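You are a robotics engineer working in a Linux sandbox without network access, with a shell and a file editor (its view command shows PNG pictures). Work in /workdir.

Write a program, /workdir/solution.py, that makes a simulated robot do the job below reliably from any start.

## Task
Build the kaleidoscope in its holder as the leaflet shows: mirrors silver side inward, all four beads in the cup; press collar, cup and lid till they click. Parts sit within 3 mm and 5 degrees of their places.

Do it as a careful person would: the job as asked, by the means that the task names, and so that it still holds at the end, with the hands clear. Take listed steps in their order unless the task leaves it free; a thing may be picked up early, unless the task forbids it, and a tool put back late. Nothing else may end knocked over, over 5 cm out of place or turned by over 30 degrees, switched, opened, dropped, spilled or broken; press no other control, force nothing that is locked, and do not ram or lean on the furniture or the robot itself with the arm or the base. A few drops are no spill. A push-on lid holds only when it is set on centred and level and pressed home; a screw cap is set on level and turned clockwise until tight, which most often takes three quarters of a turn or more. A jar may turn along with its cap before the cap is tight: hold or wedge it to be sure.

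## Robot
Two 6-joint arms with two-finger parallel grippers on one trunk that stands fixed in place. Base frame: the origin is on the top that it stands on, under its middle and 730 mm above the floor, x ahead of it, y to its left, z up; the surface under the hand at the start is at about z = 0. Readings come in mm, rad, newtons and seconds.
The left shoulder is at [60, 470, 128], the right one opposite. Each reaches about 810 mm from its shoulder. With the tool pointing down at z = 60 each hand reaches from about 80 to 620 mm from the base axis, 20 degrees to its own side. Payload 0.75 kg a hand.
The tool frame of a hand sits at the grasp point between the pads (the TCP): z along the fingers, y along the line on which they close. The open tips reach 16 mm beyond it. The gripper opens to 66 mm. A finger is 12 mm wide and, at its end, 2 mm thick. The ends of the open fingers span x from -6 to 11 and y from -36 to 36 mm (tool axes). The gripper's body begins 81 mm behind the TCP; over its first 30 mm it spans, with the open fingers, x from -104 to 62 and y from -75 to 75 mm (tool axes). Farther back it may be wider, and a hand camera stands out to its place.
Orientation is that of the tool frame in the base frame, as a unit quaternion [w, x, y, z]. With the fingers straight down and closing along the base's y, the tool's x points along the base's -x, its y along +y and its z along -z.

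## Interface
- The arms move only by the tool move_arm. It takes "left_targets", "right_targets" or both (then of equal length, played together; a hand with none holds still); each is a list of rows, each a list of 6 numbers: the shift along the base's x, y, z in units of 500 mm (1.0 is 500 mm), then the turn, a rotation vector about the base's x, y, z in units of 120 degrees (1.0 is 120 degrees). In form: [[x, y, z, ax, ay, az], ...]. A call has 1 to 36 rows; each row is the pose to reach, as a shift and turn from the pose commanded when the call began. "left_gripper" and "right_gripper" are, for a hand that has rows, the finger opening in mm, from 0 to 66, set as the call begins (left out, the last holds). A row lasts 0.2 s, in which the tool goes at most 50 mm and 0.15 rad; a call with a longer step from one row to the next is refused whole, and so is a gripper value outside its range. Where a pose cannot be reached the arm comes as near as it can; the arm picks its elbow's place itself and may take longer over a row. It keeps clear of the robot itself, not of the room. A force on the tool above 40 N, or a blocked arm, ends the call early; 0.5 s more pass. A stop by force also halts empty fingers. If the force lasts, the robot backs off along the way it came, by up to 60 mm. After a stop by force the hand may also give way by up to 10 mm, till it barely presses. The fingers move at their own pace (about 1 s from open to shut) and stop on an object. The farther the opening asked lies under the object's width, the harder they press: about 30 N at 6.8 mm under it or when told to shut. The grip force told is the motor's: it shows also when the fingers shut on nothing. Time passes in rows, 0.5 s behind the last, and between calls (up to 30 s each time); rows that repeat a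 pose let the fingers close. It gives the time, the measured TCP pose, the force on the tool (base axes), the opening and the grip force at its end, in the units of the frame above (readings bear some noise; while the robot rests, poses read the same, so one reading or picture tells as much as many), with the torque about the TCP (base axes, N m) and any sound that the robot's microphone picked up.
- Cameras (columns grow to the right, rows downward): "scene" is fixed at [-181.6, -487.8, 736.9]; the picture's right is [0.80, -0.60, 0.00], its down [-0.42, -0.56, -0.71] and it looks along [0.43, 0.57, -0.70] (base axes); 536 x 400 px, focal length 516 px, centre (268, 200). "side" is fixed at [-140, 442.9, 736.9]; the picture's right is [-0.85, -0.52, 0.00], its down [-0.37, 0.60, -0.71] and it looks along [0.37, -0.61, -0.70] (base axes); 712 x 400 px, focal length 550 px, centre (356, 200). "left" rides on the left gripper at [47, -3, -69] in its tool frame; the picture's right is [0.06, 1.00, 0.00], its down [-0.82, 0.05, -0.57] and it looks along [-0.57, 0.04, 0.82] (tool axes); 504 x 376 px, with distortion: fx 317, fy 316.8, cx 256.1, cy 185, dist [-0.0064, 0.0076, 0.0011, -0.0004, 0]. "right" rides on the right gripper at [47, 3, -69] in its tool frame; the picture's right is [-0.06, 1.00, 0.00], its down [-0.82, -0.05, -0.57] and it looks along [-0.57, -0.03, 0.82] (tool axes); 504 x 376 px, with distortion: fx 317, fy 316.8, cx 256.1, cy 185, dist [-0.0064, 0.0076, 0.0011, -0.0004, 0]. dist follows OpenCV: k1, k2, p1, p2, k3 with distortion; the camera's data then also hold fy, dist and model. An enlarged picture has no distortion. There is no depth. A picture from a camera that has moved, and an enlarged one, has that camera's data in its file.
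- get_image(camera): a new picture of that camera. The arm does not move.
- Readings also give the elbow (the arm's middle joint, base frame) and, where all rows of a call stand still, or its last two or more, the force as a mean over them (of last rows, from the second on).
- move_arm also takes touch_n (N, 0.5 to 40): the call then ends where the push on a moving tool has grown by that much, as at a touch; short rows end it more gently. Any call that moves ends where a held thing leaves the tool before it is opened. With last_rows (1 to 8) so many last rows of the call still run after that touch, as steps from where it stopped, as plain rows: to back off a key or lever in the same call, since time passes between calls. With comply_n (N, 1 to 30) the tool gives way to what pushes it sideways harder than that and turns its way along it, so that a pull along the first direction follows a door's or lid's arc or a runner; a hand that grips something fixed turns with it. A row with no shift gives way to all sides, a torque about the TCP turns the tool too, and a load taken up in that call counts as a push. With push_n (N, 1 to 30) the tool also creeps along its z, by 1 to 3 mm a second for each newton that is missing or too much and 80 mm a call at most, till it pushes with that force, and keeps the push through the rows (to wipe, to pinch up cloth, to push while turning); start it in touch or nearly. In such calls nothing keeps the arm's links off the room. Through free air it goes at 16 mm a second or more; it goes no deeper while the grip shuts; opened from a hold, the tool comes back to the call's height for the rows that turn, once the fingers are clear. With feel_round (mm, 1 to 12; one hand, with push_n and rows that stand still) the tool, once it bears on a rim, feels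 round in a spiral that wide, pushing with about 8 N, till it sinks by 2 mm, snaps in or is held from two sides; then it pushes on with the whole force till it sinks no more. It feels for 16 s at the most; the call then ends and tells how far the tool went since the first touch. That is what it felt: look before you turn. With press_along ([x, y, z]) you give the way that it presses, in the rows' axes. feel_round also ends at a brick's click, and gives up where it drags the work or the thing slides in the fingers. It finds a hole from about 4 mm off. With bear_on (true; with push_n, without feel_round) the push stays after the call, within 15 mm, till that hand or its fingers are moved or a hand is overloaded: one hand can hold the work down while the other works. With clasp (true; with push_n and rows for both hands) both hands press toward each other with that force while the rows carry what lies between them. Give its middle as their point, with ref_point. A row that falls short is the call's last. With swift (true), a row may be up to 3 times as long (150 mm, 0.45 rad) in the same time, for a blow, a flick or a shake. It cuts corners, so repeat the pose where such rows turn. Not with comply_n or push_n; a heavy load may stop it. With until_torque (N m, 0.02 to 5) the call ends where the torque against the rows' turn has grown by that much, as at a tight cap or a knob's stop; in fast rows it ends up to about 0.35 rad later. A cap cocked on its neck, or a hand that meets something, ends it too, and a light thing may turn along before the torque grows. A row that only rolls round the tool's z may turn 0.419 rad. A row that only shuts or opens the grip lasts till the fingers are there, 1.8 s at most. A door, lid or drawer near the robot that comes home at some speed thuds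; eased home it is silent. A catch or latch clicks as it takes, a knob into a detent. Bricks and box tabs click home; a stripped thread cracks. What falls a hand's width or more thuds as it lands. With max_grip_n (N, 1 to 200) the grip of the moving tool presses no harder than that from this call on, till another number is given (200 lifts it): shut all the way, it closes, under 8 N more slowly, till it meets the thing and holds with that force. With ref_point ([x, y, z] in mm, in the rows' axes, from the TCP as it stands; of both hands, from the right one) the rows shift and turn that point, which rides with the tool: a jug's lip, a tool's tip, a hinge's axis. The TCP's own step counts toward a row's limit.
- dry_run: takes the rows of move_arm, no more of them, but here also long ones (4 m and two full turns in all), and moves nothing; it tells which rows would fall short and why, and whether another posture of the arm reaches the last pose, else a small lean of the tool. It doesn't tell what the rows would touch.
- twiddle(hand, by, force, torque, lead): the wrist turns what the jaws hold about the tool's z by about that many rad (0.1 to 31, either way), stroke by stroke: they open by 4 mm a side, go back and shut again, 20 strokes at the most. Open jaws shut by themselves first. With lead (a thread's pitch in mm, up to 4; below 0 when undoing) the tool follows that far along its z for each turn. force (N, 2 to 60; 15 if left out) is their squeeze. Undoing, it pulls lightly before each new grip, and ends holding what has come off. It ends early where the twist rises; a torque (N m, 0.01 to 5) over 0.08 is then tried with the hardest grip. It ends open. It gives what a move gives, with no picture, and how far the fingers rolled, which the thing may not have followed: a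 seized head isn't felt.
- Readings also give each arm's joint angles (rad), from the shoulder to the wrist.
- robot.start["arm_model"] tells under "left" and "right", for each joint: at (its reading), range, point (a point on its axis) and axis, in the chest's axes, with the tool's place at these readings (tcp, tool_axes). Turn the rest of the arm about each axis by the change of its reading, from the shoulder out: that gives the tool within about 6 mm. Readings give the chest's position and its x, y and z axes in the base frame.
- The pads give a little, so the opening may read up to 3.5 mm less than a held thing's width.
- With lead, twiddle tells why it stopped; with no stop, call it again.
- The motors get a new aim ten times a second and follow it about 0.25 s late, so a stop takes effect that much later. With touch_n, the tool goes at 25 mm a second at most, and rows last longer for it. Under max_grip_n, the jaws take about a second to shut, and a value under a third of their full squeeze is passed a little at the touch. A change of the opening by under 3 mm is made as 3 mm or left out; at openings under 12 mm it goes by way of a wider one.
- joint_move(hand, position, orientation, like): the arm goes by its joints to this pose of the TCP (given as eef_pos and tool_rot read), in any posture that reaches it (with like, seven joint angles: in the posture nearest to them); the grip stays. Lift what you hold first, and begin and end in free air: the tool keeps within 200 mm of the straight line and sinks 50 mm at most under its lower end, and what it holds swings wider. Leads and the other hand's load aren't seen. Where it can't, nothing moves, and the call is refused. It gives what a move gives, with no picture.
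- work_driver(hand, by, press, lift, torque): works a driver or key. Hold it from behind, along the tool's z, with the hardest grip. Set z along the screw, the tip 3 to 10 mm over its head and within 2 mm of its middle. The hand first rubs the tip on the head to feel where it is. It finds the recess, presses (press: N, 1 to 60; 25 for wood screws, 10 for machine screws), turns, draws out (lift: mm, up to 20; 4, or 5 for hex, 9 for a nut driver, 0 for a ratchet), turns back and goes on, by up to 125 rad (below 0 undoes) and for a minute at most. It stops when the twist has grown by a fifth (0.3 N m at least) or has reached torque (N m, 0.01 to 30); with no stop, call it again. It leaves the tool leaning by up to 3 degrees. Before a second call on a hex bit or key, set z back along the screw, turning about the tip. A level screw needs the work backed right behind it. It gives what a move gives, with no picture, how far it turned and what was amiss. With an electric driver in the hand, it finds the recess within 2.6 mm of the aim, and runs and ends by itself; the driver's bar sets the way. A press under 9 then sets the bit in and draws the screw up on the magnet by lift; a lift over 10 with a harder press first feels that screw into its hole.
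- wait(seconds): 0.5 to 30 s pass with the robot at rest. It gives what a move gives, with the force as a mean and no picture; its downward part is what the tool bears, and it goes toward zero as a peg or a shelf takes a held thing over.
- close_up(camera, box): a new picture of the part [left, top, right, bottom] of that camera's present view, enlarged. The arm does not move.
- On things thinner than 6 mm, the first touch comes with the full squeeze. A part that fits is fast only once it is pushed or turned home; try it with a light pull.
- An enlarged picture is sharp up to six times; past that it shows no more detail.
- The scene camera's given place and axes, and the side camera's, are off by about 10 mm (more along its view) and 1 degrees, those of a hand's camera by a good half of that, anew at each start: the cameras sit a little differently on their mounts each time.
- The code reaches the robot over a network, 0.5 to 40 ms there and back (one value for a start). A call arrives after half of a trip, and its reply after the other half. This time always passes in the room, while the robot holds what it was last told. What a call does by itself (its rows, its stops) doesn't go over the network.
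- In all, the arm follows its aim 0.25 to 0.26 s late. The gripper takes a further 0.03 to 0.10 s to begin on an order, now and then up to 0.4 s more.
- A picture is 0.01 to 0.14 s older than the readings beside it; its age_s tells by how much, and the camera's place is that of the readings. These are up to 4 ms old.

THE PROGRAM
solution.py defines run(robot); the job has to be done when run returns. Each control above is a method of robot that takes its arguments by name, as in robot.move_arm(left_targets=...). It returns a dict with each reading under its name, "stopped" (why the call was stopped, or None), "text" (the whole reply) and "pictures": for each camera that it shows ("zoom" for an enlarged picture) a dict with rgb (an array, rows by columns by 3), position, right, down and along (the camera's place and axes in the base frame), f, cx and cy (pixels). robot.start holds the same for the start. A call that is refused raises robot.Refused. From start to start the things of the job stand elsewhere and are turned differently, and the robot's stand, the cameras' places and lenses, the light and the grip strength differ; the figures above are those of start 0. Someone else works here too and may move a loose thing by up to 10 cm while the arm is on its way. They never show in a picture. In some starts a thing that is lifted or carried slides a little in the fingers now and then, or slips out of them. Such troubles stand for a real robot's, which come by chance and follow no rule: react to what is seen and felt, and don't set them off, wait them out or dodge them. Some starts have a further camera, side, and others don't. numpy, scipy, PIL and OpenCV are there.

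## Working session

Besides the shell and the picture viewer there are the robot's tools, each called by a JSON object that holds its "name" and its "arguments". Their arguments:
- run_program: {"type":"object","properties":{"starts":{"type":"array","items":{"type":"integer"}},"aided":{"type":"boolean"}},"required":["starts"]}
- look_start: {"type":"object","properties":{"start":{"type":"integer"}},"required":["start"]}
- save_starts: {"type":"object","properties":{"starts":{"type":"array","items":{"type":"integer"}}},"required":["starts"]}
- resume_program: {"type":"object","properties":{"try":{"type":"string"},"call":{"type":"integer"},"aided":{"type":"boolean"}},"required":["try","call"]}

Start 0 reads:
clock: 0.0
left_eef_pos: [277.9, 78.6, 295.0]
left_tool_rot: [-0.004, 0.004, 1.0, 0.007]
left_contact_force: [0.2, -0.6, 0.3]
left_moment: [0.02, 0.04, 0.03]
left_gripper_width: 65.9
left_grasp_force: 0.0
left_joint angles: [1.063, 0.41, 0.0, 0.766, 0.0, 1.981, 1.056]
left_elbow: [145.1, 318.1, 379.0]
right_eef_pos: [337.6, -246.2, 261.5]
right_tool_rot: [-0.005, -0.002, 1.0, -0.005]
right_contact_force: [-0.1, 0.5, -0.2]
right_moment: [0.0, 0.04, -0.01]
right_gripper_width: 65.9
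right_grasp_force: 0.0
right_joint angles: [0.679, 0.007, 0.0, 1.452, 0.0, 1.698, 0.675]
right_elbow: [108.0, -431.1, 427.7]
chest position: [-0.1, -0.0, 128.0]
chest axes: [[1.0, 0.0, 0.0], [0.0, 1.0, 0.0], [0.0, 0.0, 1.0]]
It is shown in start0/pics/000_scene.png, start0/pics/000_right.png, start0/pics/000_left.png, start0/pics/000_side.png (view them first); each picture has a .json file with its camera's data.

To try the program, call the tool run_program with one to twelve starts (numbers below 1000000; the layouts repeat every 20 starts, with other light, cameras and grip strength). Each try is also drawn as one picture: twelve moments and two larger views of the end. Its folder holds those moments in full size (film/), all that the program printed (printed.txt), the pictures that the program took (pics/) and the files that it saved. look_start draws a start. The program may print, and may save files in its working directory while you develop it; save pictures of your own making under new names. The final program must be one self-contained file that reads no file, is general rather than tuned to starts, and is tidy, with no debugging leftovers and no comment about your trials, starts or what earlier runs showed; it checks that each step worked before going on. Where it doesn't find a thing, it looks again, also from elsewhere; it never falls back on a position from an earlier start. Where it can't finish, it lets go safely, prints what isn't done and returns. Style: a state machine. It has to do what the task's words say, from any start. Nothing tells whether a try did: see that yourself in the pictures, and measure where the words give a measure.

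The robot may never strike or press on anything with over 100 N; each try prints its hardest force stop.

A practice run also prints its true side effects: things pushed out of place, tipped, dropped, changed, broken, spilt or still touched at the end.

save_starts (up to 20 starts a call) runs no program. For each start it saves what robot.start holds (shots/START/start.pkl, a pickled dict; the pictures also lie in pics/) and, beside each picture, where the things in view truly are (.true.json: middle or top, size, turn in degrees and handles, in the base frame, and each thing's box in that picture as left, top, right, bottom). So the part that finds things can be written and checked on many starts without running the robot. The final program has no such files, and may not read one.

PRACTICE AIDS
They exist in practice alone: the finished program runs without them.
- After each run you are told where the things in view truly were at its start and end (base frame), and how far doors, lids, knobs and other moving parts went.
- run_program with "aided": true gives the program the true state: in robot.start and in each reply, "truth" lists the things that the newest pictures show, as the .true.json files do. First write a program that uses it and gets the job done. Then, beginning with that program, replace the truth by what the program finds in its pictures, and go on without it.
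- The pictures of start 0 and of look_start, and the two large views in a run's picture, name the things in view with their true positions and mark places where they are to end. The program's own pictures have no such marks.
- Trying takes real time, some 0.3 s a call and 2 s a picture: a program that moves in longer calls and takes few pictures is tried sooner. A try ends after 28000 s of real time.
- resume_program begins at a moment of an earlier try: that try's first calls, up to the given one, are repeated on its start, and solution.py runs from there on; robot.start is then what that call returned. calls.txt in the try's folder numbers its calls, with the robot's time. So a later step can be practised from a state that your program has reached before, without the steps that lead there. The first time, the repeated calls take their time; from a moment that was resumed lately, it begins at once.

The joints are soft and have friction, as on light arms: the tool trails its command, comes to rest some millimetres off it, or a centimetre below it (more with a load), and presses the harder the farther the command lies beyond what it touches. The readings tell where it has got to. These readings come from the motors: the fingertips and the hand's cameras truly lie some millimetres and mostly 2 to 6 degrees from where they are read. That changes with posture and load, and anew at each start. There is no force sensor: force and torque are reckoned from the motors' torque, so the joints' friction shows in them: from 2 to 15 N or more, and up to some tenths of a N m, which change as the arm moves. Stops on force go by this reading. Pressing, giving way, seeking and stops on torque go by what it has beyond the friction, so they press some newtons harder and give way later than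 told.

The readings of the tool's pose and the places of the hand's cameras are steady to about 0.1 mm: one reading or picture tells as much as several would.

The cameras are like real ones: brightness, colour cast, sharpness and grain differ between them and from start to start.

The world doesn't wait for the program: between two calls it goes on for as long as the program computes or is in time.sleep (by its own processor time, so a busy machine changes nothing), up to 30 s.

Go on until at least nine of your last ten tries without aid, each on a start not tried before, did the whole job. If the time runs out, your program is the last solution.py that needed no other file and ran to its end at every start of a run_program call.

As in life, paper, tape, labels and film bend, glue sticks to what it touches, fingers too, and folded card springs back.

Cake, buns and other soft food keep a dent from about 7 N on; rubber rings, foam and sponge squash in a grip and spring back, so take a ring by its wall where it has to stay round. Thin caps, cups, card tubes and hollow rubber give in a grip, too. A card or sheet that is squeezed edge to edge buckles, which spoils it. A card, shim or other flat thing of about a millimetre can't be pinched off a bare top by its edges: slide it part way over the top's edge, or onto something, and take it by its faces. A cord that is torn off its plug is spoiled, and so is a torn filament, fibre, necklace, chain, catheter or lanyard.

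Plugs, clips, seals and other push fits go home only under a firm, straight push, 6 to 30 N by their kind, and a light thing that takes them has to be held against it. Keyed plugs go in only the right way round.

```bash
cd /workdir && ls -laR . | head -60 && cat start0/pics/*.json; nproc; free -g; python3 -c "import cv2, scipy, numpy; print(cv2.__version__, scipy.__version__, numpy.__version__)"; pip list 2>/dev/null
```

```text
.:
total 16
drwxr-xr-x  4 agent agent 4096 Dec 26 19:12 .
drwxr-xr-x 22 root  root  4096 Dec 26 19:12 ..
drwxr-xr-x  2 agent agent 4096 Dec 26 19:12 pics
drwxr-xr-x  3 agent agent 4096 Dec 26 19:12 start0

./pics:
total 8
drwxr-xr-x 2 agent agent 4096 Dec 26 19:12 .
drwxr-xr-x 4 agent agent 4096 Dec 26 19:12 ..

./start0:
total 12
drwxr-xr-x 3 agent agent 4096 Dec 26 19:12 .
drwxr-xr-x 4 agent agent 4096 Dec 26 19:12 ..
drwxr-xr-x 2 agent agent 4096 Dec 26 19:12 pics

./start0/pics:
total 1280
drwxr-xr-x 2 agent agent   4096 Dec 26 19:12 .
drwxr-xr-x 3 agent agent   4096 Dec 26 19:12 ..
-rw-r--r-- 1 agent agent    273 Jan  1  1970 000_left.json
-rw-r--r-- 1 agent agent 286118 Jan  1  1970 000_left.png
-rw-r--r-- 1 agent agent    277 Jan  1  1970 000_right.json
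-rw-r--r-- 1 agent agent 263794 Jan  1  1970 000_right.png
-rw-r--r-- 1 agent agent    197 Jan  1  1970 000_scene.json
-rw-r--r-- 1 agent agent 339363 Jan  1  1970 000_scene.png
-rw-r--r-- 1 agent agent    195 Jan  1  1970 000_side.json
-rw-r--r-- 1 agent agent 391144 Jan  1  1970 000_side.png
{"position": [230.7, 75.0, 364.1], "right": [-0.0542, 0.9985, 0.0133], "down": [0.8209, 0.0369, 0.5699], "along": [0.5685, 0.0417, -0.8217], "f": 317.0, "cx": 256.1, "cy": 185.0, "fy": 316.8, "dist": [-0.0064, 0.0076, 0.0011, -0.0004, 0], "model": "radial", "age_s": 0.085}{"position": [292.1, -244.0, 330.4], "right": [0.0563, 0.9983, -0.0118], "down": [0.8229, -0.0397, 0.5668], "along": [0.5653, -0.0416, -0.8238], "f": 317.0, "cx": 256.1, "cy": 185.0, "fy": 316.8, "dist": [-0.0064, 0.0076, 0.0011, -0.0004, 0], "model": "radial", "age_s": 0.089}{"position": [-181.6, -487.8, 736.9], "right": [0.7976, -0.6032, 0.0], "down": [-0.4221, -0.5581, -0.7144], "along": [0.4309, 0.5698, -0.6998], "f": 516.3, "cx": 268.0, "cy": 200.0, "age_s": 0.078}{"position": [-140.0, 442.9, 736.9], "right": [-0.8524, -0.5229, 0.0], "down": [-0.3666, 0.5975, -0.7132], "along": [0.373, -0.6079, -0.701], "f": 549.5, "cx": 356.0, "cy": 200.0, "age_s": 0.103}2
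               total        used        free      shared  buff/cache   available
Mem:               3           0           3           0           0           3
Swap:              0           0           0
4.12.0 1.16.1 2.3.5
```

View /workdir/start0/pics/000_scene.png

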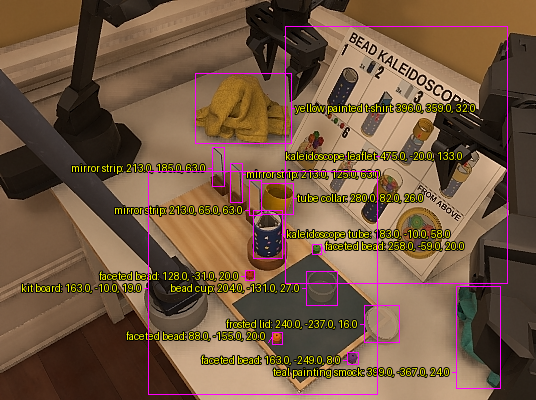

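View /workdir/start0/pics/000_right.png

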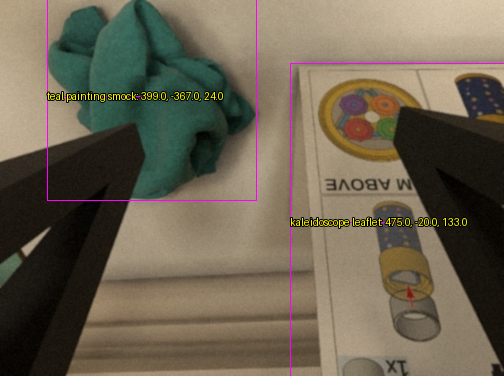

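View /workdir/start0/pics/000_left.png

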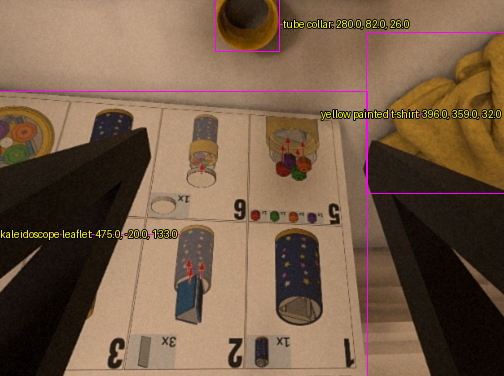

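View /workdir/start0/pics/000_side.png

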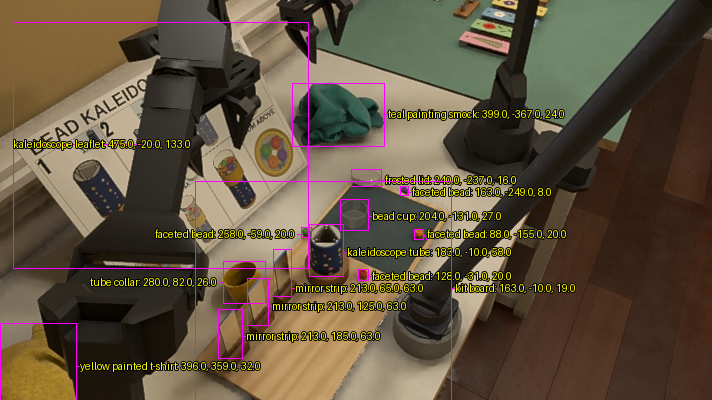

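{"name": "save_starts", "arguments": {"starts": [0,1,2,3,4,5,6,7,8,9,10,11,12,13,14,15,16,17,18,19]}}

```text
shots/0: start.pkl, pics/000_scene.true.json, pics/000_right.true.json, pics/000_left.true.json, pics/000_side.true.json
shots/1: start.pkl, pics/000_scene.true.json, pics/000_right.true.json, pics/000_left.true.json, pics/000_side.true.json
shots/2: start.pkl, pics/000_scene.true.json, pics/000_right.true.json, pics/000_left.true.json, pics/000_side.true.json
shots/3: start.pkl, pics/000_scene.true.json, pics/000_right.true.json, pics/000_left.true.json, pics/000_side.true.json
shots/4: start.pkl, pics/000_scene.true.json, pics/000_right.true.json, pics/000_left.true.json, pics/000_side.true.json
shots/5: start.pkl, pics/000_scene.true.json, pics/000_right.true.json, pics/000_left.true.json, pics/000_side.true.json
shots/6: start.pkl, pics/000_scene.true.json, pics/000_right.true.json, pics/000_left.true.json, pics/000_side.true.json
shots/7: start.pkl, pics/000_scene.true.json, pics/000_right.true.json, pics/000_left.true.json, pics/000_side.true.json
shots/8: start.pkl, pics/000_scene.true.json, pics/000_right.true.json, pics/000_left.true.json, pics/000_side.true.json
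shots/9: start.pkl, pics/000_scene.true.json, pics/000_right.true.json, pics/000_left.true.json, pics/000_side.true.json
shots/10: start.pkl, pics/000_scene.true.json, pics/000_right.true.json, pics/000_left.true.json, pics/000_side.true.json
shots/11: start.pkl, pics/000_scene.true.json, pics/000_right.true.json, pics/000_left.true.json, pics/000_side.true.json
shots/12: start.pkl, pics/000_scene.true.json, pics/000_right.true.json, pics/000_left.true.json, pics/000_side.true.json
shots/13: start.pkl, pics/000_scene.true.json, pics/000_right.true.json, pics/000_left.true.json, pics/000_side.true.json
shots/14: start.pkl, pics/000_scene.true.json, pics/000_right.true.json, pics/000_left.true.json, pics/000_side.true.json
shots/15: start.pkl, pics/000_scene.true.json, pics/000_right.true.json, pics/000_left.true.json, pics/000_side.true.json
shots/16: start.pkl, pics/000_scene.true.json, pics/000_right.true.json, pics/000_left.true.json, pics/000_side.true.json
shots/17: start.pkl, pics/000_scene.true.json, pics/000_right.true.json, pics/000_left.true.json, pics/000_side.true.json
shots/18: start.pkl, pics/000_scene.true.json, pics/000_right.true.json, pics/000_left.true.json, pics/000_side.true.json
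shots/19: start.pkl, pics/000_scene.true.json, pics/000_right.true.json, pics/000_left.true.json, pics/000_side.true.json
```

```bash
cd /workdir && ls shots/0 shots/0/pics && cat shots/0/pics/000_scene.true.json && python3 -c "
import pickle
s=pickle.load(open('shots/0/start.pkl','rb'))
for k,v in s.items():
    if k=='pictures':
        for c,p in v.items(): print(c,{a:(b.shape if a=='rgb' else b) for a,b in p.items()})
    else: print(k,':',v)
"
```

```text
shots/0:
pics
start.pkl

shots/0/pics:
000_left.json
000_left.png
000_left.true.json
000_right.json
000_right.png
000_right.true.json
000_scene.json
000_scene.png
000_scene.true.json
000_side.json
000_side.png
000_side.true.json
{"time_s": 0.0, "things": [{"name": "mirror strip", "centre": [213.0, 185.0, 63.0], "size": [30.0, 2.0, 102.0], "yaw": -90.0, "tilt": 0, "foot_top_z": [12.0, 114.0], "box": [212, 147, 224, 186]}, {"name": "mirror strip", "centre": [213.0, 125.0, 63.0], "size": [30.0, 2.0, 102.0], "yaw": -90.0, "tilt": 0, "foot_top_z": [12.0, 114.0], "box": [230, 163, 242, 202]}, {"name": "mirror strip", "centre": [213.0, 65.0, 63.0], "size": [30.0, 2.0, 102.0], "yaw": -90.0, "tilt": 0, "foot_top_z": [12.0, 114.0], "box": [249, 180, 261, 215]}, {"name": "faceted bead", "centre": [128.0, -31.0, 20.0], "size": [16.0, 16.0, 15.0], "yaw": -48.0, "tilt": 0, "foot_top_z": [12.0, 27.0], "box": [245, 270, 254, 280]}, {"name": "faceted bead", "centre": [258.0, -59.0, 20.0], "size": [16.0, 16.0, 15.0], "yaw": -7.0, "tilt": 0, "foot_top_z": [12.0, 27.0], "box": [312, 244, 321, 254]}, {"name": "faceted bead", "centre": [88.0, -155.0, 20.0], "size": [16.0, 16.0, 15.0], "yaw": 77.0, "tilt": 0, "foot_top_z": [12.0, 27.0], "box": [272, 332, 282, 344]}, {"name": "faceted bead", "centre": [163.0, -249.0, 8.0], "size": [16.0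, 16.0, 15.0], "yaw": 132.0, "tilt": 0, "foot_top_z": [0.0, 15.0], "box": [347, 352, 358, 364]}, {"name": "tube collar", "centre": [280.0, 82.0, 26.0], "size": [57.0, 57.0, 36.0], "yaw": -156.0, "tilt": 17, "foot_top_z": [-3.0, 54.0], "box": [261, 183, 293, 214]}, {"name": "bead cup", "centre": [204.0, -131.0, 27.0], "size": [50.0, 50.0, 30.0], "yaw": -166.0, "tilt": 0, "foot_top_z": [12.0, 42.0], "box": [306, 271, 337, 305]}, {"name": "frosted lid", "centre": [240.0, -237.0, 16.0], "size": [57.0, 57.0, 12.0], "yaw": -55.0, "tilt": 22, "foot_top_z": [-2.0, 34.0], "box": [364, 305, 399, 342]}, {"name": "teal painting smock", "centre": [399.0, -367.0, 24.0], "corners": [[302.0, -426.0, 2.0], [477.0, -466.0, 2.0], [473.0, -320.0, 2.0], [354.0, -298.0, 13.0]], "top_z": 88.0, "own_corners": [[412.0, -271.0, 5.0], [487.0, -453.0, 3.0], [423.0, -410.0, 8.0], [344.0, -373.0, 3.0]], "lies_open": 0.2, "neck": [465.0, -343.0, 1.0], "box": [456, 286, 500, 388]}, {"name": "kaleidoscope tube", "centre": [183.0, -10.0, 58.0], "size": [50.0, 50.0, 92.0], "yaw": -90.0, "tilt": 0, "foot_top_z": [12.0, 104.0], "box": [253, 210, 282, 258]}, {"name": "kaleidoscope leaflet", "centre": [475.0, -20.0, 133.0], "size": [420.0, 193.0, 265.0], "yaw": -94.0, "tilt": 0, "foot_top_z": [0.0, 265.0], "box": [285, 26, 507, 283]}, {"name": "kit board", "centre": [163.0, -10.0, 19.0], "size": [460.0, 200.0, 38.0], "yaw": -90.0, "tilt": 0, "foot_top_z": [0.0, 38.0], "box": [148, 171, 377, 394]}, {"name": "yellow painted t-shirt", "centre": [396.0, 359.0, 32.0], "corners": [[295.0, 410.0, 4.0], [443.0, 242.0, 8.0], [495.0, 315.0, 2.0], [325.0, 459.0, 4.0]], "top_z": 111.0, "own_corners": [[317.0, 355.0, 1.0], [389.0, 363.0, 1.0], [445.0, 261.0, 1.0], [341.0, 436.0, 1.0]], "lies_open": 0.2, "neck": [480.0, 337.0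, 5.0], "box": [195, 73, 291, 143]}]}stopped : None
text : clock: 0.0
left_eef_pos: [277.9, 78.6, 295.0]
left_tool_rot: [-0.004, 0.004, 1.0, 0.007]
left_contact_force: [0.2, -0.6, 0.3]
left_moment: [0.02, 0.04, 0.03]
left_gripper_width: 65.9
left_grasp_force: 0.0
left_joint angles: [1.063, 0.41, 0.0, 0.766, 0.0, 1.981, 1.056]
left_elbow: [145.1, 318.1, 379.0]
right_eef_pos: [337.6, -246.2, 261.5]
right_tool_rot: [-0.005, -0.002, 1.0, -0.005]
right_contact_force: [-0.1, 0.5, -0.2]
right_moment: [0.0, 0.04, -0.01]
right_gripper_width: 65.9
right_grasp_force: 0.0
right_joint angles: [0.679, 0.007, 0.0, 1.452, 0.0, 1.698, 0.675]
right_elbow: [108.0, -431.1, 427.7]
chest position: [-0.1, -0.0, 128.0]
chest axes: [[1.0, 0.0, 0.0], [0.0, 1.0, 0.0], [0.0, 0.0, 1.0]]
clock : 0.0
left_eef_pos : [277.9, 78.6, 295.0]
left_tool_rot : [-0.004, 0.004, 1.0, 0.007]
left_contact_force : [0.2, -0.6, 0.3]
left_moment : [0.02, 0.04, 0.03]
left_gripper_width : 65.9
left_grasp_force : 0.0
left_joint angles : [1.063, 0.41, 0.0, 0.766, 0.0, 1.981, 1.056]
left_elbow : [145.1, 318.1, 379.0]
right_eef_pos : [337.6, -246.2, 261.5]
right_tool_rot : [-0.005, -0.002, 1.0, -0.005]
right_contact_force : [-0.1, 0.5, -0.2]
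right_moment : [0.0, 0.04, -0.01]
right_gripper_width : 65.9
right_grasp_force : 0.0
right_joint angles : [0.679, 0.007, 0.0, 1.452, 0.0, 1.698, 0.675]
right_elbow : [108.0, -431.1, 427.7]
chest position : [-0.1, -0.0, 128.0]
chest axes : [[1.0, 0.0, 0.0], [0.0, 1.0, 0.0], [0.0, 0.0, 1.0]]
scene {'position': array([-181.6, -487.8,  736.9]), 'right': array([ 0.7976, -0.6032,  0.    ]), 'down': array([-0.4221, -0.5581, -0.7144]), 'along': array([ 0.4309,  0.5698, -0.6998]), 'f': 516.3, 'cx': 268.0, 'cy': 200.0, 'age_s': 0.078, 'rgb': (400, 536, 3)}
right {'position': array([ 292.1, -244. ,  330.4]), 'right': array([ 0.0563,  0.9983, -0.0118]), 'down': array([ 0.8229, -0.0397,  0.5668]), 'along': array([ 0.5653, -0.0416, -0.8238]), 'f': 317.0, 'cx': 256.1, 'cy': 185.0, 'fy': 316.8, 'dist': array([-0.0064,  0.0076,  0.0011, -0.0004,  0.    ]), 'model': 'radial', 'age_s': 0.089, 'rgb': (376, 504, 3)}
left {'position': array([230.7,  75. , 364.1]), 'right': array([-0.0542,  0.9985,  0.0133]), 'down': array([0.8209, 0.0369, 0.5699]), 'along': array([ 0.5685,  0.0417, -0.8217]), 'f': 317.0, 'cx': 256.1, 'cy': 185.0, 'fy': 316.8, 'dist': array([-0.0064,  0.0076,  0.0011, -0.0004,  0.    ]), 'model': 'radial', 'age_s': 0.085, 'rgb': (376, 504, 3)}
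side {'position': array([-140. ,  442.9,  736.9]), 'right': array([-0.8524, -0.5229,  0.    ]), 'down': array([-0.3666,  0.5975, -0.7132]), 'along': array([ 0.373 , -0.6079, -0.701 ]), 'f': 549.5, 'cx': 356.0, 'cy': 200.0, 'age_s': 0.103, 'rgb': (400, 712, 3)}
arm_model : {'left': {'at': [1.06308, 0.4098, 0.0, 0.76637, 0.0, 1.98165, 1.0561], 'range': [[-3.05433, 3.05433], [-1.81514, 1.22173], [0.0, 0.0], [0.03491, 3.10669], [-3.05433, 3.05433], [-1.8326, 2.19911], [-3.05433, 3.05433]], 'point': [[60.0, 470.0, -48.0], [60.0, 470.0, 0.0], [60.0, 470.0, 0.0], [144.7, 317.8, 251.5], [234.4, 156.5, 328.4], [279.3, 75.8, 366.8], [278.5, 77.3, 262.1]], 'axis': [[0.0, 0.0, -1.0], [0.8739, 0.4861, 0.0], [0.0, 0.0, 0.0], [0.8739, 0.4861, 0.0], [-0.4488, 0.8067, -0.3845], [0.8739, 0.4862, 0.0], [0.0079, -0.0142, 0.9999]], 'slides': [False, False, False, False, False, False, False], 'tcp': [277.8, 78.6, 167.1], 'tool_axes': [[-1.0, 0.0061, 0.0072], [0.0062, 0.9999, 0.0142], [-0.0071, 0.0142, -0.9999]]}, 'right': {'at': [0.67911, 0.00681, 0.0, 1.45176, -0.00035, 1.69855, 0.67527], 'range': [[-3.05433, 3.05433], [-1.81514, 1.22173], [0.0, 0.0], [0.03491, 3.10669], [-3.05433, 3.05433], [-1.8326, 2.19911], [-3.05433, 3.05433]], 'point': [[60.0, -470.0, -48.0], [60.0, -470.0, 0.0], [60.0, -470.0, 0.0], [107.9, -431.3, 299.6], [262.6, -306.5, 322.0], [339.9, -244.1, 333.2], [338.6, -245.1, 228.5]], 'axis': [[0.0, 0.0, 1.0], [-0.6281, 0.7781, 0.0], [0.0, 0.0, 0.0], [-0.6281, 0.7781, 0.0], [0.7732, 0.6242, 0.112], [-0.6281, 0.7781, -0.0004], [-0.0118, -0.01, -0.9999]], 'slides': [False, False, False, False, False, False, False], 'tcp': [337.6, -246.1, 133.5], 'tool_axes': [[-0.9999, -0.0029, 0.011], [-0.003, 0.9999, -0.01], [-0.011, -0.01, -0.9999]]}}
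```

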